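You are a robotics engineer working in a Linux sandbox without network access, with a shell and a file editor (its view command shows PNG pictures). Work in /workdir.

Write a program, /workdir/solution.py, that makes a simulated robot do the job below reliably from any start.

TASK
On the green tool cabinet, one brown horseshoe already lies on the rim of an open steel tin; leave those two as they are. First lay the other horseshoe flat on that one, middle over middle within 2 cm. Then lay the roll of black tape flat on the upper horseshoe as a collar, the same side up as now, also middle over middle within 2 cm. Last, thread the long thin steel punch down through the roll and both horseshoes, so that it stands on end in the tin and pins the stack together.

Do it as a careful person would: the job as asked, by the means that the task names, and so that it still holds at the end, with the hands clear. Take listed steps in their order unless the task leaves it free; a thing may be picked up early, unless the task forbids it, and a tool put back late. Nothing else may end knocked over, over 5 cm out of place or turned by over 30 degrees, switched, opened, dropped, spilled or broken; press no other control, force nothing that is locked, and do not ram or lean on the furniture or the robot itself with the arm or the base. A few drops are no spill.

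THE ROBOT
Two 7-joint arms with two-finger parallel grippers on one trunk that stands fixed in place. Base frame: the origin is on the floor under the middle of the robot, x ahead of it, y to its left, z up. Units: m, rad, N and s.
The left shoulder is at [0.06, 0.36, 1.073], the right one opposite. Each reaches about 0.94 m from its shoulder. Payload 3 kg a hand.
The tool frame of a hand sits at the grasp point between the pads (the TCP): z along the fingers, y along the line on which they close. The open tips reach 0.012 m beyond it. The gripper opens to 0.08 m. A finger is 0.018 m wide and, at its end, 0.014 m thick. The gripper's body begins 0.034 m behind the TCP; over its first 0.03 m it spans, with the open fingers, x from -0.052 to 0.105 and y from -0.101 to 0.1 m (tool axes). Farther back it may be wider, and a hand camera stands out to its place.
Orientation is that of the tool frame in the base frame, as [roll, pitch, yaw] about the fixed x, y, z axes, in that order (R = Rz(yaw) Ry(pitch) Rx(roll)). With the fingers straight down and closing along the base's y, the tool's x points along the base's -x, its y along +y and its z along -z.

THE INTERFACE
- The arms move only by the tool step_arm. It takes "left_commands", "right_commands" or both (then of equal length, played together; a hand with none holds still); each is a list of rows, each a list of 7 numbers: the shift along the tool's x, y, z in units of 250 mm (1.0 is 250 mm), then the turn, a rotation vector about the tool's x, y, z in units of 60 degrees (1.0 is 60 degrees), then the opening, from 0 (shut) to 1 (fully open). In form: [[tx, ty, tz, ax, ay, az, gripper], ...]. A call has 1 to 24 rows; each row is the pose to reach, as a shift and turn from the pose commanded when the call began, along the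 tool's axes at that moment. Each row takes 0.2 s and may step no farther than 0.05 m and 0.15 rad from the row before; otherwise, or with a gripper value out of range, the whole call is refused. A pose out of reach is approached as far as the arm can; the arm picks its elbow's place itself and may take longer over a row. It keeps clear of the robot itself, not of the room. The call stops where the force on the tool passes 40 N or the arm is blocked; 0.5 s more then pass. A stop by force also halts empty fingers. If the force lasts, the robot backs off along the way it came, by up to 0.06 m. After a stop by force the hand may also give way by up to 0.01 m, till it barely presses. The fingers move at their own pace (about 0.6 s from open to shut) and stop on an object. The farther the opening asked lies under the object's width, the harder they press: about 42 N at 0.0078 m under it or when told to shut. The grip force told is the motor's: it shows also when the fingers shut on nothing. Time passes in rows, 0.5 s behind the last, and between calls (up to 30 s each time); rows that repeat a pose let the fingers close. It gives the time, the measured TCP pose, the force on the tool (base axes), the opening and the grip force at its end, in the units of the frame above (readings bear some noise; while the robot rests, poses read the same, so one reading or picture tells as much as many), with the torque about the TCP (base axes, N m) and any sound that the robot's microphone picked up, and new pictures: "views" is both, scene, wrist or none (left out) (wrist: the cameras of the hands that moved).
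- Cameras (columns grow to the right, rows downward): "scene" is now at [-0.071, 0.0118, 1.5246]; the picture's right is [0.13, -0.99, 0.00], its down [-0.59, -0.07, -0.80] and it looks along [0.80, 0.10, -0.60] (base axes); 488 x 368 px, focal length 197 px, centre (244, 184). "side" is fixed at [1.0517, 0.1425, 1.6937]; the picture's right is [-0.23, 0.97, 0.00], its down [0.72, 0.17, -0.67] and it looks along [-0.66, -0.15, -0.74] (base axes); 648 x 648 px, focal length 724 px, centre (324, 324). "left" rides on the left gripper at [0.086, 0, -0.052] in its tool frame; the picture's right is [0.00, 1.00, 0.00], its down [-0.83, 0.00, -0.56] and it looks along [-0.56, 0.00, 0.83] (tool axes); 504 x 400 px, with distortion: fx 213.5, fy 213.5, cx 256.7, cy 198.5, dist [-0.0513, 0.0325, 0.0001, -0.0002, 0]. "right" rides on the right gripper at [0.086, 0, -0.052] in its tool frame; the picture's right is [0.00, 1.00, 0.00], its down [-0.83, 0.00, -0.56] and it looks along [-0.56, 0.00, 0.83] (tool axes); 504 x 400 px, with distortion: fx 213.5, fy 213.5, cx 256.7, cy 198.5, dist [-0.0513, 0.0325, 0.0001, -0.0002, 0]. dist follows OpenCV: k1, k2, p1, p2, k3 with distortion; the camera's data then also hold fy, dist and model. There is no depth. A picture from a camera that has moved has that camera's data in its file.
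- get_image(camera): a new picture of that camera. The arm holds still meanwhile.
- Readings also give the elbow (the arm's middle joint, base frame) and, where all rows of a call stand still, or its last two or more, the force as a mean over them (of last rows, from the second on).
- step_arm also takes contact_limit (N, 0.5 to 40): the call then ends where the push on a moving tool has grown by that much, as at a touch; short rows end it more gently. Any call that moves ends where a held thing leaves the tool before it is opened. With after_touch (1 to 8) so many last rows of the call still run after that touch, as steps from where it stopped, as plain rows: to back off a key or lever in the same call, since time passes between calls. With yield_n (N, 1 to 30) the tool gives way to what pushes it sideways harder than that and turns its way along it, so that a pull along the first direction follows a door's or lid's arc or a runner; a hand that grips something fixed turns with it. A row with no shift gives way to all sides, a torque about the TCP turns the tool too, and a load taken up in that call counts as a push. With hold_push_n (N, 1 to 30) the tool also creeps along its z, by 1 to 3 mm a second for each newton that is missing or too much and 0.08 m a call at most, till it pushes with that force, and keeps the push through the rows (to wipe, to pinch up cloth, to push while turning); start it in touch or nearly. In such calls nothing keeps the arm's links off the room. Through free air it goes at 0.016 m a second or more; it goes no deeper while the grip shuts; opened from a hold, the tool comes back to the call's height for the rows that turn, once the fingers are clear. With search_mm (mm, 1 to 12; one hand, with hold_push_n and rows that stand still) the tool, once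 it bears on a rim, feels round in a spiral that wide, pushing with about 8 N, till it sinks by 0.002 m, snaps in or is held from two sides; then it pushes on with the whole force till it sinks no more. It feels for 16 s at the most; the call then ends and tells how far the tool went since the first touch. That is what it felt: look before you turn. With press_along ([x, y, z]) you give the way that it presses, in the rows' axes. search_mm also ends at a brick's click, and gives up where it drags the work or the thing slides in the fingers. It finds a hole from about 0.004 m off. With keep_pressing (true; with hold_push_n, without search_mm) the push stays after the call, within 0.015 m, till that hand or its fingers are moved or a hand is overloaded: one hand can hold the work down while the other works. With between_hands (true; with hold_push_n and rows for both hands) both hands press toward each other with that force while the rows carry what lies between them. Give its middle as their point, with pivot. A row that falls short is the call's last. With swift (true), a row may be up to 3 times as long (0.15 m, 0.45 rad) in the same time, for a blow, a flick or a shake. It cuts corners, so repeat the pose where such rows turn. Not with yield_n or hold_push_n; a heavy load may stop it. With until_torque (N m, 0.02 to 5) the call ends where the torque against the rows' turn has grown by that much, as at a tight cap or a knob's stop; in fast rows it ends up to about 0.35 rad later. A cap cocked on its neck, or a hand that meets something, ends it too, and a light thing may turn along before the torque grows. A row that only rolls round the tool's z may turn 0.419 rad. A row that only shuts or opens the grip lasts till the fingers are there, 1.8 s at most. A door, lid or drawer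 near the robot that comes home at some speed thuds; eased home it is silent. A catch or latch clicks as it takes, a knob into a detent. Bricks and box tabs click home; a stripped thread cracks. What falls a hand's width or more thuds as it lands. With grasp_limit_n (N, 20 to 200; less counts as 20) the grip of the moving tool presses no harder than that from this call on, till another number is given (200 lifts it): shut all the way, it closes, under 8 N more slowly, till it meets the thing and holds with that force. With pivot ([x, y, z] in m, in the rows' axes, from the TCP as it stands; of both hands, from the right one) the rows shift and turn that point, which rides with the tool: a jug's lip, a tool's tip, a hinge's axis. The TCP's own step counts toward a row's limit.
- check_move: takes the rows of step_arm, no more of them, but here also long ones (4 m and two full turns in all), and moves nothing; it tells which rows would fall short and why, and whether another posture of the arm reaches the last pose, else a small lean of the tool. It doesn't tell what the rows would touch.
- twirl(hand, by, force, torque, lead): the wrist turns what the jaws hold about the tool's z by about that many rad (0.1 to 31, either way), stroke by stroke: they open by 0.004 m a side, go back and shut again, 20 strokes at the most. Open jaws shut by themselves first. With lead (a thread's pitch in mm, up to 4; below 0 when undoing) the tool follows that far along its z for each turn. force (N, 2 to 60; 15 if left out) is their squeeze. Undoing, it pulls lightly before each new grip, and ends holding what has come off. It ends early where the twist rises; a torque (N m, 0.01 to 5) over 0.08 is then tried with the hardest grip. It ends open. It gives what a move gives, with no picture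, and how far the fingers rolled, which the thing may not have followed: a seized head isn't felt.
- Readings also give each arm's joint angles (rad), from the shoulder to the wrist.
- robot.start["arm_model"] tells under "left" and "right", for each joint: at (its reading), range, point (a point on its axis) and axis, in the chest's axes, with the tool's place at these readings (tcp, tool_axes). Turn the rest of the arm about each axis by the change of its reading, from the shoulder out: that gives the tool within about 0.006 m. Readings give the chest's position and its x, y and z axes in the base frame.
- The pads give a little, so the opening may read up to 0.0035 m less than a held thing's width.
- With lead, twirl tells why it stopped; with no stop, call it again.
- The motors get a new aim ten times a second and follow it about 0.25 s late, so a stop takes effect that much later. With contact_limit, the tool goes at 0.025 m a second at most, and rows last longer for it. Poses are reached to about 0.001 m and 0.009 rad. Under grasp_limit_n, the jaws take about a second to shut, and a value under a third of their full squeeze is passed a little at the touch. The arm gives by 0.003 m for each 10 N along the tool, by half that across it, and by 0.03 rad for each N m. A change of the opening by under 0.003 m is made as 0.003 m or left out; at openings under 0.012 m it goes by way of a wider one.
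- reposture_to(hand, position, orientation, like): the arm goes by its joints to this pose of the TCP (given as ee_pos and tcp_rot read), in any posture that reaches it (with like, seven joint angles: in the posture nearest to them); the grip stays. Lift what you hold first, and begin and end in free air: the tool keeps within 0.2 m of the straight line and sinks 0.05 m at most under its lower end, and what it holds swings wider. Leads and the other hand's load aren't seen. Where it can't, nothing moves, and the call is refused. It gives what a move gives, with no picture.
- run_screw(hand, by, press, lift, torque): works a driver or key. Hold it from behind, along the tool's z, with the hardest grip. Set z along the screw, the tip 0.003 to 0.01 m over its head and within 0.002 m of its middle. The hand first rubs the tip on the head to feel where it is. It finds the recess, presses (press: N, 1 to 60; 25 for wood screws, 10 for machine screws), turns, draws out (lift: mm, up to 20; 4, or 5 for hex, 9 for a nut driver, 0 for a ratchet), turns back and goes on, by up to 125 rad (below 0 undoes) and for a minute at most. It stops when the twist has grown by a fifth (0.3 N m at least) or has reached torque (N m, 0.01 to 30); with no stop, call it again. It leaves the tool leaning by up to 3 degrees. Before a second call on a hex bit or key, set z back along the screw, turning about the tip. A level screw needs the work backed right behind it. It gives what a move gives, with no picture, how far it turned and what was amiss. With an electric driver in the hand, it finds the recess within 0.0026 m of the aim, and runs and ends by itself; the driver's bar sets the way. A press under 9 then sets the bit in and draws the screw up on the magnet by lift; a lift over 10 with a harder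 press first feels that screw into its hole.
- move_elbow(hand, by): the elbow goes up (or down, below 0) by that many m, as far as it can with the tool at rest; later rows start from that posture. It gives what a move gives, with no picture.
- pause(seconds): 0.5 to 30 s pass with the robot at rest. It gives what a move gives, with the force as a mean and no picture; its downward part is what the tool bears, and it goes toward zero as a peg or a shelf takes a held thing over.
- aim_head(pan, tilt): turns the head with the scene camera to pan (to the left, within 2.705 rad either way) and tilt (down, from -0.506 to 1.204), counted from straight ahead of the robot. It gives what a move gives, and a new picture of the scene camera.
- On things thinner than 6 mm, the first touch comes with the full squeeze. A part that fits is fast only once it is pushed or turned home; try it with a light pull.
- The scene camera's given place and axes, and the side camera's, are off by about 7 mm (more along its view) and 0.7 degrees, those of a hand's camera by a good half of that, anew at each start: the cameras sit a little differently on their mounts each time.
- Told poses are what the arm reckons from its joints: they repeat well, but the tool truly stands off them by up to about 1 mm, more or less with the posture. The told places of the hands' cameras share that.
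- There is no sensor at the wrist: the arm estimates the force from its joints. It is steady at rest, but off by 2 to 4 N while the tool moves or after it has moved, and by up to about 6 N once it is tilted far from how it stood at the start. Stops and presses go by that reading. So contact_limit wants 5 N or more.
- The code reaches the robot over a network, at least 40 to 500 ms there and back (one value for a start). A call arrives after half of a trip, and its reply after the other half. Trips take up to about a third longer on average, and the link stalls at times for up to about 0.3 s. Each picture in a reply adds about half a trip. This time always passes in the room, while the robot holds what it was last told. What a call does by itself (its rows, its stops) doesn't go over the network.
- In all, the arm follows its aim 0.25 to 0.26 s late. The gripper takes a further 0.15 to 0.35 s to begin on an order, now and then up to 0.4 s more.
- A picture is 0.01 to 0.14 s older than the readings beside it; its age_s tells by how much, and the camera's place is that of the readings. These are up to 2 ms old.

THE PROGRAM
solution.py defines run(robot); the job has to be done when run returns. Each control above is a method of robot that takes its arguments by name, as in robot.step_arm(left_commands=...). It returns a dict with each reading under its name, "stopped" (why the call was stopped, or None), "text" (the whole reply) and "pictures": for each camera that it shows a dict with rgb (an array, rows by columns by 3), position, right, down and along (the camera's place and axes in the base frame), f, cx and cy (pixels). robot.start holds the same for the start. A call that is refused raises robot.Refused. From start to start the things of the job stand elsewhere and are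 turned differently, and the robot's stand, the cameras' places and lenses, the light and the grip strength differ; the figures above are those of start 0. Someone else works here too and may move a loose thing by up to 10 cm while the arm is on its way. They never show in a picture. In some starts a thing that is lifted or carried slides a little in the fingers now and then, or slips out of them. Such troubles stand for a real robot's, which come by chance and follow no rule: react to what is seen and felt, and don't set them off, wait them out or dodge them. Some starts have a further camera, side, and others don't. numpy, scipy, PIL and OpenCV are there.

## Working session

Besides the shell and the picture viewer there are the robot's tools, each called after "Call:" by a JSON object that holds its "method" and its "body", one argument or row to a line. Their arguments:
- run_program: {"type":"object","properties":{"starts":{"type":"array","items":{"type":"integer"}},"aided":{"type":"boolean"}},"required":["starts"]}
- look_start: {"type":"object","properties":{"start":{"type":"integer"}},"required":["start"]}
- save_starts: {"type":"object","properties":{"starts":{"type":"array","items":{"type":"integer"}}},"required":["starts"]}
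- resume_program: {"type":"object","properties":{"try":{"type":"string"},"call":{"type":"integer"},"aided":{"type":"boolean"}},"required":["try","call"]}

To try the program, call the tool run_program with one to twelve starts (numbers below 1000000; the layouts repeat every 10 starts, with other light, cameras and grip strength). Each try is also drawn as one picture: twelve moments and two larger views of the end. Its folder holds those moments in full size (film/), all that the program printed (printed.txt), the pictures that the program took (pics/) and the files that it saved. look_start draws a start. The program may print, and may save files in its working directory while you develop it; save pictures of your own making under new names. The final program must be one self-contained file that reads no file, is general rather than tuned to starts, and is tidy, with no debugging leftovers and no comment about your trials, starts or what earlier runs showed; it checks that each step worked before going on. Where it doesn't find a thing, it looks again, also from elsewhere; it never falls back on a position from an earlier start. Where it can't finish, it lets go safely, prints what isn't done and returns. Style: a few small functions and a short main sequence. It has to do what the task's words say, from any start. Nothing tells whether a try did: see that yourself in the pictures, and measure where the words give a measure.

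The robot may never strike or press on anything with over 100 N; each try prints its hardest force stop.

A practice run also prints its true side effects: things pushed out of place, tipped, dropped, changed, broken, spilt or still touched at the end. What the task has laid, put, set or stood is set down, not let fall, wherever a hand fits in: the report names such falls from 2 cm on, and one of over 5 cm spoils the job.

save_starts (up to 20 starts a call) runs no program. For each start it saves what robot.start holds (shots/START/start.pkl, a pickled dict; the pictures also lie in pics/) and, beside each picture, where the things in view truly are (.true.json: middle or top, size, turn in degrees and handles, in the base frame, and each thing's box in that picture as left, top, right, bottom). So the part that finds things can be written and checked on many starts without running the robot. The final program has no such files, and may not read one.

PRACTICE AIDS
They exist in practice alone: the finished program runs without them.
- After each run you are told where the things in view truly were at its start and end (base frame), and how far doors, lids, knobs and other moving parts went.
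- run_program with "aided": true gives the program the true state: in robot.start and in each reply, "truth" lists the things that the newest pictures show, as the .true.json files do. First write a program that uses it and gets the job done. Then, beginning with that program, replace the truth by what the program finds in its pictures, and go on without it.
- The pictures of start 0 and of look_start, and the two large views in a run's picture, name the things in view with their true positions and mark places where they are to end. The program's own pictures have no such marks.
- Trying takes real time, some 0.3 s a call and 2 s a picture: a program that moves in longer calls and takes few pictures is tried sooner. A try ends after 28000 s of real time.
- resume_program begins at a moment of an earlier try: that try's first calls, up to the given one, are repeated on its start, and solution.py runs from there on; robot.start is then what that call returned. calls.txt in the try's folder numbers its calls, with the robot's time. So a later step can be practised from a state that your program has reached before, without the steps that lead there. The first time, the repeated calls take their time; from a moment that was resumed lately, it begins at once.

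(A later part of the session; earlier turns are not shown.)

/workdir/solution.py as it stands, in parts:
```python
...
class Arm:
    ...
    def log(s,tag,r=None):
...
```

Call:
{"method": "run_program", "body": {
  "starts": [1,5,6,7,9,8,10,12,13,14],
  "aided": true
}}

```text
start 1: the program ran to its end; ended at 197 s after 133 calls; force stops 0; side effects: drift was dropped, not set down; picture: runs/005_start1/film.png
truly, at the start (base frame, m): horseshoe middle [0.644, -0.228, 0.964], turned -70.0 degrees; horseshoe middle [0.735, 0.019, 1.024], turned 114.0 degrees; duct tape middle [0.79, 0.171, 0.984], turned -71.0 degrees; hot punch middle [0.555, 0.03, 0.968], turned -90.0 degrees; offcut tin middle [0.742, 0.022, 0.99], turned 114.0 degrees; top tool cabinet drawer middle [0.581, 0.03, 0.872], slid to 0.0 (shut 0.0, open 0.375)
truly, at the end (base frame, m): horseshoe middle [0.735, 0.017, 1.032], turned 101.0 degrees; horseshoe middle [0.735, 0.019, 1.024], turned 114.0 degrees; duct tape middle [0.74, 0.024, 1.06], turned -76.0 degrees; hot punch middle [0.576, 0.026, 0.968], turned -68.0 degrees; offcut tin middle [0.742, 0.022, 0.99], turned 114.0 degrees
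truly, parts that move: top tool cabinet drawer slides from 0 (shut) to 375 (open) mm: 0 at the start, 0 to 0 on the way, 0 at the end; second tool cabinet drawer slides from 0 (shut) to 375 (open) mm: 0 at the start, 0 to 0 on the way, 0 at the end; third tool cabinet drawer slides from 0 (shut) to 375 (open) mm: 0 at the start, 0 to 0 on the way, 0 at the end; fourth tool cabinet drawer slides from 0 (shut) to 375 (open) mm: 0 at the start, 0 to 0 on the way, 0 at the end

start 5: the program ran to its end; ended at 163 s after 133 calls; force stops 0; side effects: drift was dropped, not set down; picture: runs/005_start5/film.png
truly, at the start (base frame, m): horseshoe middle [0.705, -0.229, 0.964], turned -8.0 degrees; horseshoe middle [0.744, -0.012, 1.024], turned 172.0 degrees; duct tape middle [0.78, 0.151, 0.984], turned 28.0 degrees; hot punch middle [0.555, -0.02, 0.968], turned -90.0 degrees; offcut tin middle [0.745, -0.004, 0.99], turned 172.0 degrees
truly, at the end (base frame, m): horseshoe middle [0.739, -0.01, 1.032], turned 132.0 degrees; horseshoe middle [0.744, -0.012, 1.024], turned 172.0 degrees; duct tape middle [0.743, -0.006, 1.06], turned 19.0 degrees; hot punch middle [0.555, 0.001, 0.968], turned -77.0 degrees; offcut tin middle [0.745, -0.004, 0.99], turned 172.0 degrees; top tool cabinet drawer middle [0.581, -0.02, 0.872], slid to 0.0 (shut 0.0, open 0.375); second tool cabinet drawer middle [0.581, -0.02, 0.779], slid to 0.0 (shut 0.0, open 0.375); tape measure middle [0.819, -0.24, 0.993], turned -90.0 degrees
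truly, parts that move: top tool cabinet drawer slides from 0 (shut) to 375 (open) mm: 0 at the start, 0 to 0 on the way, 0 at the end; second tool cabinet drawer slides from 0 (shut) to 375 (open) mm: 0 at the start, 0 to 0 on the way, 0 at the end; third tool cabinet drawer slides from 0 (shut) to 375 (open) mm: 0 at the start, 0 to 0 on the way, 0 at the end; fourth tool cabinet drawer slides from 0 (shut) to 375 (open) mm: 0 at the start, 0 to 0 on the way, 0 at the end

start 6: the program ran to its end; ended at 171 s after 132 calls; force stops 0; side effects: drift was dropped, not set down; picture: runs/005_start6/film.png
truly, at the start (base frame, m): horseshoe middle [0.621, -0.152, 0.964], turned 123.0 degrees; horseshoe middle [0.7, 0.151, 1.024], turned -80.0 degrees; duct tape middle [0.476, 0.326, 0.984], turned -32.0 degrees; hot punch middle [0.505, 0.08, 0.968], turned -90.0 degrees; offcut tin middle [0.693, 0.15, 0.99], turned -80.0 degrees; tape measure middle [0.769, -0.14, 0.993], turned -90.0 degrees
truly, at the end (base frame, m): horseshoe middle [0.697, 0.146, 1.032], turned -119.0 degrees; horseshoe middle [0.701, 0.151, 1.024], turned -80.0 degrees; duct tape middle [0.695, 0.151, 1.06], turned 9.0 degrees; hot punch middle [0.541, 0.103, 0.968], turned 110.0 degrees; offcut tin middle [0.693, 0.15, 0.99], turned -80.0 degrees; top tool cabinet drawer middle [0.531, 0.08, 0.872], slid to 0.0 (shut 0.0, open 0.375); second tool cabinet drawer middle [0.531, 0.08, 0.779], slid to 0.0 (shut 0.0, open 0.375); tape measure middle [0.769, -0.14, 0.993], turned -90.0 degrees
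truly, parts that move: top tool cabinet drawer slides from 0 (shut) to 375 (open) mm: 0 at the start, 0 to 0 on the way, 0 at the end; second tool cabinet drawer slides from 0 (shut) to 375 (open) mm: 0 at the start, 0 to 0 on the way, 0 at the end; third tool cabinet drawer slides from 0 (shut) to 375 (open) mm: 0 at the start, 0 to 0 on the way, 0 at the end; fourth tool cabinet drawer slides from 0 (shut) to 375 (open) mm: 0 at the start, 0 to 0 on the way, 0 at the end

start 7: the program ran to its end; ended at 161 s after 131 calls; force stops 0; side effects: drift was dropped, not set down; picture: runs/005_start7/film.png
truly, at the start (base frame, m): horseshoe middle [0.62, -0.192, 0.964], turned 103.0 degrees; horseshoe middle [0.733, 0.092, 1.024], turned 141.0 degrees; duct tape middle [0.62, 0.345, 0.984], turned 77.0 degrees; hot punch middle [0.555, 0.08, 0.968], turned -90.0 degrees; offcut tin middle [0.738, 0.098, 0.99], turned 141.0 degrees; tape measure middle [0.819, -0.14, 0.993], turned -90.0 degrees
truly, at the end (base frame, m): horseshoe middle [0.731, 0.093, 1.032], turned 130.0 degrees; horseshoe middle [0.733, 0.092, 1.024], turned 141.0 degrees; duct tape middle [0.736, 0.098, 1.06], turned 81.0 degrees; hot punch middle [0.573, 0.135, 0.968], turned -61.0 degrees; offcut tin middle [0.738, 0.098, 0.99], turned 141.0 degrees; top tool cabinet drawer middle [0.581, 0.08, 0.872], slid to 0.0 (shut 0.0, open 0.375); second tool cabinet drawer middle [0.581, 0.08, 0.779], slid to 0.0 (shut 0.0, open 0.375); tape measure middle [0.819, -0.14, 0.993], turned -90.0 degrees
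truly, parts that move: top tool cabinet drawer slides from 0 (shut) to 375 (open) mm: 0 at the start, 0 to 0 on the way, 0 at the end; second tool cabinet drawer slides from 0 (shut) to 375 (open) mm: 0 at the start, 0 to 0 on the way, 0 at the end; third tool cabinet drawer slides from 0 (shut) to 375 (open) mm: 0 at the start, 0 to 0 on the way, 0 at the end; fourth tool cabinet drawer slides from 0 (shut) to 375 (open) mm: 0 at the start, 0 to 0 on the way, 0 at the end

start 9: the program ran to its end; ended at 213 s after 161 calls; force stops 0; side effects: none; picture: runs/005_start9/film.png
truly, at the start (base frame, m): horseshoe middle [0.538, -0.154, 0.964], turned -46.0 degrees; horseshoe middle [0.668, 0.08, 1.024], turned -90.0 degrees; duct tape middle [0.759, 0.347, 0.984], turned 123.0 degrees; hot punch middle [0.505, 0.08, 0.968], turned -90.0 degrees; offcut tin middle [0.66, 0.08, 0.99], turned -90.0 degrees
truly, at the end (base frame, m): horseshoe middle [0.671, 0.083, 1.032], turned -56.0 degrees; horseshoe middle [0.668, 0.08, 1.024], turned -90.0 degrees; duct tape middle [0.662, 0.081, 1.06], turned 105.0 degrees; hot punch middle [0.553, 0.051, 0.968], turned -49.0 degrees; offcut tin middle [0.66, 0.08, 0.99], turned -90.0 degrees; top tool cabinet drawer middle [0.531, 0.08, 0.872], slid to 0.0 (shut 0.0, open 0.375); second tool cabinet drawer middle [0.531, 0.08, 0.779], slid to 0.0 (shut 0.0, open 0.375); tape measure middle [0.769, -0.14, 0.993], turned -90.0 degrees
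truly, parts that move: top tool cabinet drawer slides from 0 (shut) to 375 (open) mm: 0 at the start, 0 to 0 on the way, 0 at the end; second tool cabinet drawer slides from 0 (shut) to 375 (open) mm: 0 at the start, 0 to 0 on the way, 0 at the end; third tool cabinet drawer slides from 0 (shut) to 375 (open) mm: 0 at the start, 0 to 0 on the way, 0 at the end; fourth tool cabinet drawer slides from 0 (shut) to 375 (open) mm: 0 at the start, 0 to 0 on the way, 0 at the end

start 8: the program ran to its end; ended at 147 s after 131 calls; force stops 0; side effects: drift was dropped, not set down; picture: runs/005_start8/film.png
truly, at the start (base frame, m): horseshoe middle [0.645, -0.127, 0.964], turned 161.0 degrees; horseshoe middle [0.679, 0.018, 1.024], turned 149.0 degrees; duct tape middle [0.697, 0.218, 0.984], turned 17.0 degrees; hot punch middle [0.505, 0.03, 0.968], turned -90.0 degrees; offcut tin middle [0.683, 0.025, 0.99], turned 149.0 degrees; tape measure middle [0.769, -0.19, 0.993], turned -90.0 degrees
truly, at the end (base frame, m): horseshoe middle [0.678, 0.018, 1.032], turned 138.0 degrees; horseshoe middle [0.679, 0.018, 1.024], turned 149.0 degrees; duct tape middle [0.68, 0.023, 1.06], turned 14.0 degrees; hot punch middle [0.455, 0.079, 0.973], turned 129.0 degrees; offcut tin middle [0.683, 0.025, 0.99], turned 149.0 degrees; top tool cabinet drawer middle [0.531, 0.03, 0.872], slid to 0.0 (shut 0.0, open 0.375); tape measure middle [0.769, -0.19, 0.993], turned -90.0 degrees; second tool cabinet drawer middle [0.531, 0.03, 0.779], slid to 0.0 (shut 0.0, open 0.375)
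truly, parts that move: top tool cabinet drawer slides from 0 (shut) to 375 (open) mm: 0 at the start, 0 to 0 on the way, 0 at the end; second tool cabinet drawer slides from 0 (shut) to 375 (open) mm: 0 at the start, 0 to 0 on the way, 0 at the end; third tool cabinet drawer slides from 0 (shut) to 375 (open) mm: 0 at the start, 0 to 0 on the way, 0 at the end; fourth tool cabinet drawer slides from 0 (shut) to 375 (open) mm: 0 at the start, 0 to 0 on the way, 0 at the end

start 10: the program ran to its end; ended at 161 s after 114 calls; force stops 0; side effects: none; picture: runs/005_start10/film.png
truly, at the start (base frame, m): horseshoe middle [0.516, -0.129, 0.964], turned 40.0 degrees; horseshoe middle [0.686, -0.004, 1.024], turned 23.0 degrees; duct tape middle [0.658, 0.248, 0.984], turned -96.0 degrees; hot punch middle [0.555, 0.08, 0.968], turned -90.0 degrees; offcut tin middle [0.689, -0.011, 0.99], turned 22.0 degrees; tape measure middle [0.819, -0.14, 0.993], turned -90.0 degrees
truly, at the end (base frame, m): horseshoe middle [0.686, -0.003, 1.032], turned 57.0 degrees; horseshoe middle [0.686, -0.004, 1.024], turned 23.0 degrees; duct tape middle [0.688, -0.009, 1.06], turned -92.0 degrees; hot punch middle [0.713, 0.001, 1.058], turned -37.0 degrees; offcut tin middle [0.689, -0.011, 0.99], turned 23.0 degrees
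truly, parts that move: top tool cabinet drawer slides from 0 (shut) to 375 (open) mm: 0 at the start, 0 to 0 on the way, 0 at the end; second tool cabinet drawer slides from 0 (shut) to 375 (open) mm: 0 at the start, 0 to 0 on the way, 0 at the end; third tool cabinet drawer slides from 0 (shut) to 375 (open) mm: 0 at the start, 0 to 0 on the way, 0 at the end; fourth tool cabinet drawer slides from 0 (shut) to 375 (open) mm: 0 at the start, 0 to 0 on the way, 0 at the end

start 12: the program ran to its end; ended at 158 s after 113 calls; force stops 0; side effects: none; picture: runs/005_start12/film.png
truly, at the start (base frame, m): horseshoe middle [0.479, -0.176, 0.964], turned 43.0 degrees; horseshoe middle [0.634, -0.043, 1.024], turned -95.0 degrees; duct tape middle [0.642, 0.285, 0.984], turned -124.0 degrees; hot punch middle [0.505, 0.08, 0.968], turned -90.0 degrees; offcut tin middle [0.626, -0.042, 0.99], turned -96.0 degrees; top tool cabinet drawer middle [0.531, 0.08, 0.872], slid to 0.0 (shut 0.0, open 0.375); tape measure middle [0.769, -0.14, 0.993], turned -90.0 degrees
truly, at the end (base frame, m): horseshoe middle [0.634, -0.044, 1.032], turned -94.0 degrees; horseshoe middle [0.634, -0.043, 1.024], turned -96.0 degrees; duct tape middle [0.627, -0.043, 1.06], turned -131.0 degrees; hot punch middle [0.651, -0.03, 1.058], turned -46.0 degrees; offcut tin middle [0.626, -0.042, 0.99], turned -96.0 degrees; tape measure middle [0.769, -0.14, 0.993], turned -90.0 degrees; top tool cabinet drawer middle [0.531, 0.08, 0.872], slid to 0.0 (shut 0.0, open 0.375)
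truly, parts that move: top tool cabinet drawer slides from 0 (shut) to 375 (open) mm: 0 at the start, 0 to 0 on the way, 0 at the end; second tool cabinet drawer slides from 0 (shut) to 375 (open) mm: 0 at the start, 0 to 0 on the way, 0 at the end; third tool cabinet drawer slides from 0 (shut) to 375 (open) mm: 0 at the start, 0 to 0 on the way, 0 at the end; fourth tool cabinet drawer slides from 0 (shut) to 375 (open) mm: 0 at the start, 0 to 0 on the way, 0 at the end

start 13: the program ran to its end; ended at 209 s after 131 calls; force stops 0; side effects: drift was dropped, not set down; picture: runs/005_start13/film.png
truly, at the start (base frame, m): horseshoe middle [0.709, -0.172, 0.964], turned -15.0 degrees; horseshoe middle [0.734, 0.015, 1.024], turned 70.0 degrees; duct tape middle [0.812, 0.204, 0.984], turned 168.0 degrees; hot punch middle [0.555, 0.03, 0.968], turned -90.0 degrees; offcut tin middle [0.741, 0.013, 0.99], turned 70.0 degrees; tape measure middle [0.819, -0.19, 0.993], turned -90.0 degrees
truly, at the end (base frame, m): horseshoe middle [0.73, 0.017, 1.032], turned 85.0 degrees; horseshoe middle [0.734, 0.015, 1.024], turned 70.0 degrees; duct tape middle [0.739, 0.013, 1.06], turned 148.0 degrees; hot punch middle [0.574, 0.083, 0.968], turned -61.0 degrees; offcut tin middle [0.741, 0.013, 0.99], turned 70.0 degrees; top tool cabinet drawer middle [0.581, 0.03, 0.872], slid to 0.0 (shut 0.0, open 0.375); second tool cabinet drawer middle [0.581, 0.03, 0.779], slid to 0.0 (shut 0.0, open 0.375); tape measure middle [0.819, -0.19, 0.993], turned -90.0 degrees
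truly, parts that move: top tool cabinet drawer slides from 0 (shut) to 375 (open) mm: 0 at the start, 0 to 0 on the way, 0 at the end; second tool cabinet drawer slides from 0 (shut) to 375 (open) mm: 0 at the start, 0 to 0 on the way, 0 at the end; third tool cabinet drawer slides from 0 (shut) to 375 (open) mm: 0 at the start, 0 to 0 on the way, 0 at the end; fourth tool cabinet drawer slides from 0 (shut) to 375 (open) mm: 0 at the start, 0 to 0 on the way, 0 at the end

start 14: the program ran to its end; ended at 206 s after 113 calls; force stops 0; side effects: none; picture: runs/005_start14/film.png
truly, at the start (base frame, m): horseshoe middle [0.467, -0.159, 0.964], turned 106.0 degrees; horseshoe middle [0.687, 0.044, 1.024], turned -86.0 degrees; duct tape middle [0.479, 0.335, 0.984], turned 49.0 degrees; hot punch middle [0.505, 0.08, 0.968], turned -90.0 degrees; offcut tin middle [0.679, 0.044, 0.99], turned -86.0 degrees; tape measure middle [0.769, -0.14, 0.993], turned -90.0 degrees
truly, at the end (base frame, m): horseshoe middle [0.688, 0.035, 1.032], turned -142.0 degrees; horseshoe middle [0.687, 0.044, 1.024], turned -86.0 degrees; duct tape middle [0.679, 0.044, 1.06], turned -70.0 degrees; hot punch middle [0.703, 0.055, 1.059], turned -34.0 degrees; offcut tin middle [0.679, 0.044, 0.99], turned -86.0 degrees; tape measure middle [0.769, -0.14, 0.993], turned -90.0 degrees; top tool cabinet drawer middle [0.531, 0.08, 0.872], slid to 0.0 (shut 0.0, open 0.375)
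truly, parts that move: top tool cabinet drawer slides from 0 (shut) to 375 (open) mm: 0 at the start, 0 to 0 on the way, 0 at the end; second tool cabinet drawer slides from 0 (shut) to 375 (open) mm: 0 at the start, 0 to 0 on the way, 0 at the end; third tool cabinet drawer slides from 0 (shut) to 375 (open) mm: 0 at the start, 0 to 0 on the way, 0 at the end; fourth tool cabinet drawer slides from 0 (shut) to 375 (open) mm: 0 at the start, 0 to 0 on the way, 0 at the end
```

```bash
cd /workdir; cp solution.py exp3.py; ls runs/005_start1; cat > brief.sh <<'E'
#!/bin/bash
# brief.sh run pattern-from
awk -v p="$2" '$0~p{f=1} f' $1/log.txt | grep -v "LOOK\|park\|check" | sed -E 's/ \[[-0-9., ]*\] \[[-0-9., ]*\] F \[[-0-9., ]*\]//; s/ q \[[-0-9., ]*\]//; s/ +/ /g; s/stopped in row ([0-9]+) \([a-z]* hand\): (.{22}).*/STOP\1 \2/' | cut -c1-80 | tr '\n' '|' | sed 's/| T / >/g; s/| EXTRA/ /g' | tr '|' '\n'
E
chmod +x brief.sh; for s in 1 7 9 10; do echo "== $s"; ./brief.sh runs/005_start$s "PLAN punch" | head -24 | grep -v "hover\|low\|down"; done; for s in 12 14; do ./brief.sh runs/005_start$s "PLAN punch" | grep "punch \["; done
```

```text
calls.txt
film
film.png
log.txt
meta.jsonl
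pics
printed.txt
solution.py
== 1
PLAN punch room 0.01599672354259219
l grip 125.5 w 0.0155 
l lift 127.3 w 0.0155  >hot punch [0.555, 0.031, 0.983] -91.0 89 inhand [ 0.0487 -0.0003 0.0443]
l back 128.7 w 0.0155  >hot punch [0.524, 0.03, 0.984] -90.0 90 inhand [ 0.0479 -0.0002 0.0441]
l lift 131.4 w 0.0155  >hot punch [0.524, 0.03, 1.162] -90.0 90 inhand [0.048 0.0002 0.0444]
INHAND 35.2 [0.048 0.0002 0.0444]
r observer 135.1 w 0.08 
l turn 138.7 w 0.0155  >hot punch [0.547, 0.061, 1.162] -96.0 77 inhand [0.0485 0.0001 0.0445]
INHAND 35.2 [0.0485 0.0001 0.0445]
INHAND 35.2 [0.0485 0.0001 0.0445]
l over 141.5 w 0.0155 
l insert 145.3 w 0.0155 
l insert 149.1 w 0.0155 
l touch 180.8 w 0.0155  >hot punch [0.559, 0.022, 1.14] -98.0 63 inhand [ 0.0479 -0.0001 0.0439]
l ease 184.9 w 0.0605   ['heard: thud'] >hot punch [0.576, 0.026, 0.968] -68.0 90 inhand 
l away 185.9 w 0.0605 
== 7
PLAN punch room 0.01599672354259219
l grip 110.8 w 0.0154 
l lift 112.2 w 0.0154  >hot punch [0.554, 0.081, 0.983] -90.0 90 inhand [ 0.0483 -0.0002 0.0438]
l back 113.4 w 0.0154  >hot punch [0.526, 0.081, 0.985] -89.0 91 inhand [ 0.0487 -0.0011 0.0444]
l lift 115.8 w 0.0154  >hot punch [0.525, 0.08, 1.163] -89.0 91 inhand [ 0.0485 -0.0003 0.0433]
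INHAND 34.2 [ 0.0485 -0.0003 0.0433]
r observer 119.2 w 0.0801 
l turn 124.1 w 0.0154  >hot punch [0.551, 0.122, 1.162] -95.0 70 inhand [0.0486 0.0007 0.0453]
INHAND 34.2 [0.0486 0.0007 0.0453]
INHAND 34.2 [0.0486 0.0007 0.0453]
l over 126.1 w 0.0154 
l insert 128.9 w 0.0154 
l insert 131.7 w 0.0154 
l touch 150.0 w 0.0154 
l ease 154.6 w 0.0616   ['heard: thud'] >hot punch [0.573, 0.135, 0.968] -61.0 90 inhand 
l away 155.5 w 0.0616 
== 9
PLAN punch room 0.01599672354259219
l grip 161.5 w 0.0157 
l lift 163.0 w 0.0157  >hot punch [0.505, 0.081, 0.985] -90.0 90 inhand [ 0.0486 -0.0007 0.0435]
l back 164.5 w 0.0157  >hot punch [0.475, 0.081, 0.984] -91.0 89 inhand [ 0.0484 -0.0004 0.0434]
l lift 167.0 w 0.0157  >hot punch [0.474, 0.081, 1.162] -90.0 90 inhand [ 0.0481 -0.0001 0.0438]
INHAND 35.0 [ 0.0481 -0.0001 0.0438]
r observer 170.0 w 0.0801 
l turn 173.6 w 0.0157  >hot punch [0.495, 0.122, 1.162] -97.0 71 inhand [ 0.0489 -0.0004 0.0443]
INHAND 35.0 [ 0.0489 -0.0004 0.0443]
INHAND 35.0 [ 0.0489 -0.0004 0.0443]
l over 175.9 w 0.0157 
l insert 179.1 w 0.0157 
l insert 182.3 w 0.0157 
l touch 202.0 w 0.0157  >hot punch [0.495, 0.119, 1.161] -97.0 70 inhand [0.0481 0.0001 0.0437]
l ease 206.1 w 0.0605   ['heard: thud'] >hot punch [0.553, 0.051, 0.968] -49.0 90 inhand 
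l away 207.0 w 0.0605 
== 10
PLAN punch room 0.01599672354259219
l grip 118.2 w 0.0157 
l lift 119.6 w 0.0157  >hot punch [0.554, 0.081, 0.985] -89.0 90 inhand [ 0.0489 -0.0004 0.0435]
l back 120.8 w 0.0157  >hot punch [0.525, 0.08, 0.984] -89.0 90 inhand [0.0478 0.0001 0.0437]
l lift 123.3 w 0.0157  >hot punch [0.525, 0.081, 1.163] -90.0 90 inhand [ 0.0481 -0.0005 0.0433]
INHAND 35.2 [ 0.0481 -0.0005 0.0433]
r observer 125.9 w 0.0799 
l turn 135.0 w 0.0157  >hot punch [0.605, 0.058, 1.202] -38.0 4 inhand [0.0481 0.0002 0.0443]
INHAND 35.2 [0.0481 0.0002 0.0443]
INHAND 35.2 [0.0481 0.0002 0.0443]
l over 137.2 w 0.0157  >hot punch [0.706, 0.0, 1.204] -38.0 4 inhand [ 0.0485 -0.0002 0.0434]
l insert 142.2 w 0.0157  >hot punch [0.707, -0.001, 1.11] -38.0 4 inhand [ 0.0476 -0.0001 0.0439]
l insert 145.2 w 0.0157  >hot punch [0.708, -0.002, 1.064] -38.0 4 inhand [0.0479 0.0004 0.0442]
l touch 148.1 w 0.0157 STOP9 the force on the tool  >hot punch [0.707, -0.001, 1.059] -38.0 4 inhand [0.0481 0.0001 0.0435]
l ease 152.1 w 0.0608  >hot punch [0.713, 0.001, 1.058] -37.0 8 inhand 
l away 153.7 w 0.0608 
l lift 114.1 w 0.0156  >hot punch [0.504, 0.08, 0.983] -90.0 90 inhand [0.0472 0.0004 0.0444]
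l back 115.4 w 0.0156  >hot punch [0.475, 0.079, 0.984] -91.0 89 inhand [0.0479 0.0008 0.0437]
l lift 117.9 w 0.0156  >hot punch [0.473, 0.079, 1.162] -91.0 90 inhand [0.0476 0.0006 0.0433]
l turn 130.2 w 0.0156  >hot punch [0.549, 0.032, 1.204] -43.0 4 inhand [ 0.0462 -0.0005 0.0453]
l over 132.6 w 0.0156  >hot punch [0.647, -0.036, 1.204] -43.0 4 inhand [ 0.0463 -0.0002 0.0452]
l insert 137.9 w 0.0156  >hot punch [0.646, -0.035, 1.109] -43.0 4 inhand [ 0.046 -0.0003 0.0453]
l insert 141.1 w 0.0156  >hot punch [0.647, -0.036, 1.063] -43.0 4 inhand [ 0.0463 -0.0007 0.0449]
l touch 144.2 w 0.0156 STOP9 the force on the tool  >hot punch [0.647, -0.036, 1.059] -43.0 4 inhand [ 0.046 -0.0006 0.0447]
l ease 148.3 w 0.0614  >hot punch [0.651, -0.03, 1.058] -46.0 8 inhand 
l lift 149.3 w 0.0156  >hot punch [0.504, 0.08, 0.983] -91.0 90 inhand [0.0477 0.0003 0.0447]
l back 151.0 w 0.0156  >hot punch [0.476, 0.08, 0.984] -92.0 89 inhand [ 0.0485 -0.0002 0.0443]
l lift 153.9 w 0.0156  >hot punch [0.474, 0.08, 1.161] -92.0 89 inhand [0.048 0. 0.0442]
l turn 169.9 w 0.0156  >hot punch [0.592, 0.108, 1.204] -34.0 4 inhand [0.0489 0.0003 0.0445]
l over 173.8 w 0.0156  >hot punch [0.699, 0.053, 1.204] -34.0 4 inhand [0.0484 0. 0.0446]
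l insert 180.2 w 0.0156  >hot punch [0.699, 0.053, 1.109] -34.0 4 inhand [ 0.0487 -0.0001 0.0444]
l insert 184.8 w 0.0156  >hot punch [0.698, 0.052, 1.064] -34.0 4 inhand [ 0.048 -0.0003 0.0442]
l touch 189.1 w 0.0156 STOP9 the force on the tool  >hot punch [0.699, 0.053, 1.059] -34.0 4 inhand [0.0482 0.0005 0.0443]
l ease 193.4 w 0.0614  >hot punch [0.703, 0.055, 1.059] -34.0 7 inhand 
```

```bash
cd /workdir && ls && cat exp3.py
```

```text
brief.sh
exp1.py
exp2.py
exp3.py
explib.py
pics
runs
shots
solution.py
start0
tools.py
import numpy as np
from scipy.spatial.transform import Rotation

import builtins, json
LOG=open('log.txt','w',buffering=1); META=open('meta.jsonl','w',buffering=1)
def print(*a): builtins.print(*a,file=LOG)
UP = np.array([0.0, 0.0, 1.0])
inv, norm, rad = np.linalg.inv, np.linalg.norm, np.radians
SHOULDER={'left':np.array([.06,.36,1.073]),'right':np.array([.06,-.36,1.073])}
SIGN={'left':1,'right':-1}

def pose(position=(0, 0, 0), roll=0.0, pitch=0.0, yaw=0.0):
    frame = np.eye(4)
    frame[:3, :3] = Rotation.from_euler("xyz", [roll, pitch, yaw]).as_matrix()
    frame[:3, 3] = position
    return frame
def carry(frame, points): return np.asarray(points) @ frame[:3, :3].T + frame[:3, 3]
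def shifted(frame, by):
    f=frame.copy(); f[:3,3]+=by; return f
def at_height(frame,z): return shifted(frame,UP*(z-frame[2,3]))
def wrap(a): return (a+np.pi)%(2*np.pi)-np.pi
def unit(v): return v/norm(v)
def heading(v): return np.arctan2(v[1],v[0])
def level(a): return np.array([np.cos(a),np.sin(a),0.])

class Arm:
    def __init__(s,robot,side):
        s.robot,s.side=robot,side; s.reply=robot.start; s.opening=.08; s.shoulder=SHOULDER[side]; s.sign=SIGN[side]
    @property
    def tool(s): return pose(s.reply[s.side+'_ee_pos'],*s.reply[s.side+'_tcp_rot'])
    @property
    def width(s): return s.reply[s.side+'_width']
    def coords(s,tool):
        r,p,y=Rotation.from_matrix(tool[:3,:3]).as_euler('xyz')
        mid=np.pi+heading(tool[:3,3]-s.shoulder)-s.sign*np.pi/4
        return np.r_[tool[:3,3],r%(2*np.pi),p,mid+wrap(y-mid)]
    def path(s,a,b,step,turn):
        a,b=s.coords(a),s.coords(b)
        n=int(max(norm(b[:3]-a[:3])/step,np.abs(b[3:]-a[3:]).sum()/turn))+1
        return [pose(c[:3],*c[3:]) for c in np.linspace(a,b,n+1)[1:]]
    def rows(s,poses,start=None):
        rel=[inv(s.tool if start is None else start)@p for p in poses]
        return [[*(r[:3,3]/.25).tolist(),*(Rotation.from_matrix(r[:3,:3]).as_rotvec()/rad(60)).tolist(),s.opening/.08] for r in rel]
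    def strain(s,tool):
        z=tool[:3,2]; back=s.shoulder-tool[:3,3]+.207*z
        side=unit(back-z*(z@back))
        twist=s.sign*np.arctan2(side@tool[:3,1],side@tool[:3,0])
        return max((norm(back-.088*side)-.62)/.095,(abs(wrap(twist+np.pi/4))-2.0)/.75,0)
    def can(s,*goals):
        poses=[];a=s.tool
        for g in goals: poses+=s.path(a,g,9,1.6); a=g
        t=s.robot.check_move(**{s.side+'_commands':s.rows(poses)})['text']
        print('   check',t[:200])
        return 'would fall short' not in t
    def move(s,goal,step=.03,turn=.12,tag='',**kw):
        poses=s.path(s.tool,goal,step,turn)
        for i in range(0,len(poses),20):
            s.reply=s.robot.step_arm(**{s.side+'_commands':s.rows(poses[i:i+20],poses[i-1] if i else None)},**kw)
            if s.reply['stopped']: break
        s.log(tag); return not s.reply['stopped']
    def grip(s,w):
        s.opening=w; s.reply=s.robot.step_arm(**{s.side+'_commands':s.rows([s.tool]*2)}); s.log('grip')
    def look(s,tag=''):
        r=s.robot.get_image(camera=s.side); s.log('LOOK '+tag,r); TRUTH[:]=r.get('truth',[]); META.write(json.dumps(dict(side=s.side,tag=tag,truth=TRUTH,tools={k:a.tool.tolist() for k,a in ARMS.items()},width=s.width))+'\n'); return r['pictures'][s.side]
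    def log(s,tag,r=None):
        t=s.reply;h=s.side
        print(h[0],tag,t['clock'],t[h+'_ee_pos'],t[h+'_tcp_rot'],'F',t[h+'_wrist_force'],'w',t[h+'_width'],'q',t[h+'_joint angles'],(t['stopped'] or '')[:150])
        extra=[l for l in t['text'].split('\n') if not l.startswith(('left','right','clock','chest','head','stopped'))]
        if extra and r is None: print('      EXTRA',extra)
        for x in (r or t).get('truth',[]):
            if 'size' not in x: continue
            key=x['name']
            if key=='horseshoe':
                key+=str(int(norm(np.array(x['centre'])-BASE)<.006))
            v=np.r_[x['centre'],x['yaw']/1000,x['tilt']/1000]
            if key not in LAST or np.abs(LAST[key]-v).max()>.0015:
                print('        T',key,x['centre'],x['yaw'],x['tilt'],'inhand',carry(inv(s.tool),x['centre']).round(4) if s.opening==0 else ''); LAST[key]=v
    def park(s):
        s.opening=.08 if s.tool[2,3]>1.12 else s.opening
        s.move(pose([.47,s.sign*.27,1.27],np.pi,0,np.pi),tag='park')
    def view(s,target,dist,az,slope,roll,aim=0):
        a=level(heading(target-s.shoulder)+az)*np.sin(slope)-UP*np.cos(slope)
        right=unit(np.cross(UP,a)); cam=np.eye(4); cam[:3,:3]=np.c_[right,np.cross(a,right),a]; cam[:3,3]=target-dist*a
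        return cam@pose(yaw=roll)@pose(roll=aim)@inv(MOUNT)
MOUNT=np.eye(4); MOUNT[:3,:3]=np.c_[[0,1,0],[-.8263,0,-.5632],[-.5632,0,.8263]]; MOUNT[:3,3]=[.086,0,-.052]
ARMS={};TRUTH=[];LAST={};BASE=np.zeros(3)

def outline(opening):
    grid=lambda xs,ys,z:[[x,y,z] for x in xs for y in ys]
    pts=grid([-.032,0,.032],np.linspace(-.102,.102,9),-.034)+grid(np.linspace(-.052,.105,7),[-.025,.025],-.034)
    e=opening/2
    return np.array(pts+grid([-.009,.009],[-e-.014,-e,e,e+.014],.012)+grid([-.009,.009],[-e-.026,e+.026],-.015))
def clearance(tool,opening,W,posts):
    P=carry(tool,outline(opening)); lo,hi=W['lo'],W['hi']
    inside=np.minimum(P[:,:2]-lo,hi-P[:,:2]).min(1)
    d=[np.maximum(np.abs(inside+.005)-.005,P[:,2]-W['z']-.01)]
    for c,r in posts: d.append(np.maximum(norm(P[:,:2]-c[:2],axis=1)-r,P[:,2]-c[2]))
    return np.min(d)

def get(name): return sorted([t for t in TRUTH if t['name']==name],key=lambda t:t['centre'][2])
def shoe_frame(t): return pose(np.array(t['centre'])+.004*UP,yaw=rad(t['yaw']+90))@pose([-.0065,0,0])
def see(kind,robot):
    if kind=='shoe':
        c=[t for t in get('horseshoe') if norm(np.array(t['centre'])-BASE)>.006]
        return shoe_frame(c[0]) if c else None
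    if kind=='roll':
        c=get('duct tape'); return pose(np.array(c[0]['centre'])+.024*UP) if c else None
    c=get('hot punch'); return pose(c[0]['centre'],yaw=rad(c[0]['yaw']+90)) if c else None

def ring_grips(kind,ring):
    for a in rad(np.arange(-120,121,10) if kind=='shoe' else np.arange(0,360,10)):
        if kind=='shoe':
            p=np.array([.0533*np.cos(a),.0498*np.sin(a),.0055]); n=np.arctan2(np.sin(a)/.0498,np.cos(a)/.0533)
        else: p=.0478*level(a)-.016*UP; n=a
        for f in (1,-1): yield ring@pose(p,np.pi,0,n+f*np.pi/2),(abs(a)/4 if kind=='shoe' else 0)
def best_place(arm,kind,held,goal):
    opts=[]
    for a in rad(np.arange(-180,180,10)):
        t=goal@pose(yaw=a)@inv(held)
        opts.append((4*arm.strain(shifted(t,.04*UP))**2+((a/2)**2 if kind=='shoe' else 0),t))
    return min(opts,key=lambda o:o[0])
def plan_ring(arms,kind,ring,goal,W,posts):
    out=[]
    for g,c in ring_grips(kind,ring):
        room=clearance(g,.044,W,posts)
        if room<.001: continue
        for arm in arms:
            s=arm.strain(shifted(g,.06*UP))
            if s>1: continue
            pc,t=best_place(arm,kind,inv(g)@ring,goal)
            out.append((c+4*s*s+pc+max(0,.015-room)*100+abs(arm.coords(g)[5]-arm.coords(t)[5])*.1+norm(g[:3,3]-arm.shoulder)*2,arm,g,t,room))
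    return sorted(out,key=lambda o:o[0])

def survey(arms):
    T=[]
    for a in arms:
        a.park()
    for a in arms:
        a.look('survey'); T+=TRUTH
    TRUTH[:]=T
def do_ring(arms,kind,goal,W,posts):
    survey(arms); ring=see(kind,None)
    if ring is None: return False
    if kind=='shoe' and get('duct tape'): posts=posts+[(see('roll',None)[:3,3],.058)]
    cost,arm,g,t,room=plan_ring(arms,kind,ring,goal,W,posts)[0]
    other=[a for a in arms if a is not arm][0]
    print('PLAN',kind,arm.side,round(cost,2),'room',round(room,3),'strain',arm.strain(g),arm.strain(shifted(t,.04*UP)))
    arm.can(at_height(g,1.09),g,at_height(g,1.09),at_height(t,1.09),t)
    arm.move(at_height(g,1.10),tag='hover'); arm.look('hover '+kind)
    r2=see(kind,None)
    if r2 is None or norm(r2[:3,3]-ring[:3,3])>.004: print('MOVED hover'); return False
    arm.opening=.044
    arm.move(at_height(g,ring[2,3]+.03),tag='low'); arm.look('low '+kind)
    r2=see(kind,None)
    if r2 is None or norm(r2[:3,3]-ring[:3,3])>.004: print('MOVED low'); arm.move(at_height(g,1.10)); return False
    arm.move(shifted(g,.002*UP),step=.005,contact_limit=8,tag='down'); arm.move(g,step=.001,contact_limit=6,tag='down')
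    arm.grip(0); arm.look('gripped '+kind)
    held=inv(arm.tool)@ring
    lift=t[2,3]+.025
    ok=arm.width>.01 and arm.move(at_height(g,lift),step=.015,tag='lift')
    if ok:
        arm.look('lifted '+kind); other.look('base')
        ok=arm.move(at_height(t,lift),step=.02,tag='carry')
    if ok:
        arm.look('over '+kind); other.look('over')
        ok=arm.move(shifted(t,.005*UP),step=.004,contact_limit=7,tag='lower') 
        arm.look('near '+kind)
        arm.move(shifted(t,-.005*UP),step=.001,contact_limit=5,tag='touch')
    ok=arm.width>.01
    arm.grip(.04)
    arm.move(at_height(arm.tool,max(arm.tool[2,3],t[2,3]+.045)),step=.015,tag='up'); arm.look('after '+kind)
    return ok

def do_punch(arms,top,W,posts):
    survey(arms); P=see('punch',None)
    if P is None: return False
    arm,other=arms
    g=P@pose([-.065,0,.0085],np.pi,-rad(35),0)
    print('PLAN punch room',clearance(g,.04,W,posts))
    arm.move(at_height(shifted(g,.03*P[:3,0]),1.13),tag='hover'); arm.look('hover punch')
    r2=see('punch',None)
    if r2 is None or norm(r2[:3,3]-P[:3,3])>.004: print('MOVED hover'); return False
    arm.opening=.04
    arm.move(shifted(g,.035*UP),tag='low'); arm.look('low punch')
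    r2=see('punch',None)
    if r2 is None or norm(r2[:3,3]-P[:3,3])>.004: print('MOVED low'); arm.move(at_height(g,1.13)); return False
    arm.move(shifted(g,.002*UP),step=.005,contact_limit=8,tag='down'); arm.move(g,step=.001,contact_limit=6,tag='down')
    arm.grip(0); arm.look('gripped punch')
    az=heading(top-arm.shoulder)-arm.sign*rad(35)
    side=level(az+np.pi/2)*arm.sign
    tip=pose(np.r_[top[:2],W['z']+.004]+.014*side,yaw=az)@pose(roll=-arm.sign*rad(4))@pose(pitch=np.pi/2)@pose(roll=np.pi)
    def inhand(th=None):
        c=[t for t in arm.reply['truth'] if t['name']=='hot punch'] or get('hot punch'); c=c[0]; m=carry(inv(arm.tool),c['centre'])
        if th is None:
            ths=rad(np.arange(0,150,.25)); th=ths[np.argmin([abs(np.degrees(np.arccos(-arm.tool[2,:3]@[np.cos(t),0,np.sin(t)]))-c['tilt'])+.05*abs(np.degrees(t-np.arctan2(m[2]-.007,m[0]+.005))) for t in ths])]
        print('INHAND',np.degrees(th).round(1),m.round(4)); return pose([m[0],0,m[2]],np.pi,-th,0)@pose([.095,0,0]),th,m
    lift=shifted(g,.016*UP)
    ok=arm.width>.01 and arm.move(lift,step=.008,tag='lift') and arm.move(shifted(lift,-.03*P[:3,0]),step=.01,tag='back') and arm.move(at_height(arm.tool,1.17),step=.02,tag='lift')
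    if ok:
        arm.look('lifted punch'); other.look('base'); held,th,m=inhand()
        t=tip@inv(held); hi=shifted(t,.145*UP)
        stage=shifted(hi,-.12*level(heading(top-arm.shoulder)))
        other.move(other.view(top+.06*UP,.33,0,rad(55),0),tag='observer'); other.look('bg punch')
        ok=arm.move(stage,step=.02,turn=.1,tag='turn')
    if ok:
        other.look('stage punch'); arm.look('stage punch')
        _,_,m2=inhand(th)
        if norm(m2-m)>.003:
            th+=np.arctan2(m2[2]-.007,m2[0]+.005)-np.arctan2(m[2]-.007,m[0]+.005)
        held,th,m=inhand(th); t=tip@inv(held); hi=shifted(t,.145*UP)
        ok=arm.move(hi,step=.02,tag='over')
    if ok:
        other.look('over punch'); arm.look('over punch')
        arm.move(shifted(t,.05*UP),step=.005,contact_limit=8,tag='insert'); other.look('in punch'); arm.look('in punch')
        arm.move(shifted(t,.005*UP),step=.005,contact_limit=8,tag='insert'); other.look('deep punch'); arm.look('deep punch')
        arm.move(shifted(t,-.015*UP),step=.001,contact_limit=5,tag='touch')
    ok=ok and arm.width>.01
    if ok:
        ws=np.arange(.016,.062,.003); arm.opening=ws[-1]
        arm.reply=arm.robot.step_arm(**{arm.side+'_commands':[[0,0,0,0,0,0,w/.08] for w in ws]}); arm.log('ease')
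        arm.move(shifted(arm.tool@pose([0,0,-.06]),.02*UP),step=.015,tag='away'); other.look('after punch'); arm.look('after punch')
    else:
        arm.grip(.08); arm.move(at_height(arm.tool,max(1.2,arm.tool[2,3])))
    return ok

def run(robot):
    arms=[Arm(robot,s) for s in ('left','right')]
    TRUTH[:]=robot.start['truth']; ARMS.update({a.side:a for a in arms})
    BASE[:]=get('horseshoe')[-1]['centre']; base=shoe_frame(get('horseshoe')[-1])
    c=np.array(get('hot punch')[0]['centre'][:2])+[.125,0]
    W=dict(lo=c-[.222,.332],hi=c+[.222,.332],z=.96)
    posts=[(base[:3,3],.064),(np.r_[c+[.139,-.22],1.028],.04)]
    for a in arms:
        for v in [(.30,0,45,0,0),(.2,0,40,60,0),(.2,0,40,-60,0),(.18,20,55,0,-20)]:
            t=a.view(base[:3,3],v[0],*rad(v[1:])); print('view strain',a.strain(t),t[2,3])
            a.move(t,step=.04,turn=.14,tag='calib'); a.look('calib')
        a.park()
    for i in range(3):
        if do_ring(arms,'shoe',shifted(base,.008*UP),W,posts): break
    for i in range(3):
        if do_ring(arms,'roll',shifted(base,.056*UP),W,posts): break
    posts[0]=(base[:3,3]+.056*UP,.064)
    for i in range(3):
        if do_punch(arms,base[:3,3]+.056*UP,W,posts): break
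    survey(arms)
```

```bash
cd /workdir && cat tools.py && cat brief.sh && ls runs && ls runs/005_start1 && ls runs/005_start1/pics | head -80
```

```text
import pickle, json, glob, numpy as np, cv2
from PIL import Image
def load(s):
    return pickle.load(open(f'shots/{s}/start.pkl','rb'))
def truth(s):
    best=[]
    for f in glob.glob(f'shots/{s}/pics/*.true.json'):
        for t in json.load(open(f))['things']:
            if not any(b['name']==t['name'] and b['centre']==t['centre'] for b in best): best.append(t)
    return best
import os
from PIL import ImageDraw
def sheet(run, names, out='pics/sheet.png', cols=3, size=(504,400)):
    n=len(names); rows=(n+cols-1)//cols
    W=Image.new('RGB',(size[0]*cols,size[1]*rows))
    for i,nm in enumerate(names):
        f=nm if nm.endswith('.png') else f'{run}/pics/{nm}.png'
        m=Image.open(f).convert('RGB'); m.thumbnail(size); ImageDraw.Draw(m).text((3,3),nm[-30:],fill=(255,255,0))
        W.paste(m,(i%cols*size[0],i//cols*size[1]))
    W.save(out)
def pic(run,name):
    d=json.load(open(f'{run}/pics/{name}.json')); d={k:(np.array(v) if isinstance(v,list) else v) for k,v in d.items()}
    d['rgb']=np.array(Image.open(f'{run}/pics/{name}.png').convert('RGB')); return d
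def project(p,P):
    d=np.asarray(P)-p['position']; z=np.maximum(d@p['along'],1e-3); x=d@p['right']/z; y=d@p['down']/z
    k=p.get('dist',np.zeros(5)); r2=np.minimum(x*x+y*y,4); g=1+k[0]*r2+k[1]*r2*r2
    return np.stack([p['cx']+p['f']*x*g,p['cy']+p.get('fy',p['f'])*y*g],-1)
def rect(p,c,yaw,half,res):
    a=np.arange(-half,half,res); X,Y=np.meshgrid(a,-a); cs,sn=np.cos(yaw),np.sin(yaw)
    P=np.stack([c[0]+cs*X-sn*Y,c[1]+sn*X+cs*Y,X*0+c[2]],-1); uv=project(p,P).astype(np.float32)
    return cv2.remap(p['rgb'],uv[...,0],uv[...,1],cv2.INTER_CUBIC)
def looks(run):
    L=[l.split() for l in open(run+'/printed.txt') if ' LOOK ' in l]
    F=sorted(os.path.basename(f)[:-4] for f in glob.glob(run+'/pics/*.png') if not os.path.basename(f).startswith('000'))
    return [(l[0]+' '+' '.join(w for w in l[2:4] if not w[0].isdigit()),f) for l,f in zip(L,F)]
#!/bin/bash
# brief.sh run pattern-from
awk -v p="$2" '$0~p{f=1} f' $1/log.txt | grep -v "LOOK\|park\|check" | sed -E 's/ \[[-0-9., ]*\] \[[-0-9., ]*\] F \[[-0-9., ]*\]//; s/ q \[[-0-9., ]*\]//; s/ +/ /g; s/stopped in row ([0-9]+) \([a-z]* hand\): (.{22}).*/STOP\1 \2/' | cut -c1-80 | tr '\n' '|' | sed 's/| T / >/g; s/| EXTRA/ /g' | tr '|' '\n'
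002_start0
003_start0
004_start0
004_start1
004_start2
004_start3
004_start4
004_start5
004_start6
004_start7
004_start8
004_start9
005_start1
005_start10
005_start12
005_start13
005_start14
005_start5
005_start6
005_start7
005_start8
005_start9
calls.txt
film
film.png
log.txt
meta.jsonl
pics
printed.txt
solution.py
000_left.json
000_left.png
000_right.json
000_right.png
000_scene.json
000_scene.png
000_side.json
000_side.png
002_left.json
002_left.png
005_left.json
005_left.png
009_left.json
009_left.png
012_left.json
012_left.png
016_right.json
016_right.png
018_right.json
018_right.png
022_right.json
022_right.png
024_right.json
024_right.png
029_left.json
029_left.png
030_right.json
030_right.png
034_right.json
034_right.png
036_right.json
036_right.png
041_right.json
041_right.png
043_right.json
043_right.png
044_left.json
044_left.png
049_right.json
049_right.png
050_left.json
050_left.png
052_right.json
052_right.png
057_right.json
057_right.png
061_left.json
061_left.png
062_right.json
062_right.png
066_left.json
066_left.png
068_left.json
068_left.png
073_left.json
073_left.png
075_left.json
075_left.png
076_right.json
076_right.png
079_left.json
079_left.png
080_right.json
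080_right.png
082_left.json
082_left.png
087_left.json
087_left.png
091_left.json
091_left.png
092_right.json
092_right.png
096_left.json
096_left.png
098_left.json
098_left.png
103_left.json
103_left.png
108_left.json
108_left.png
```

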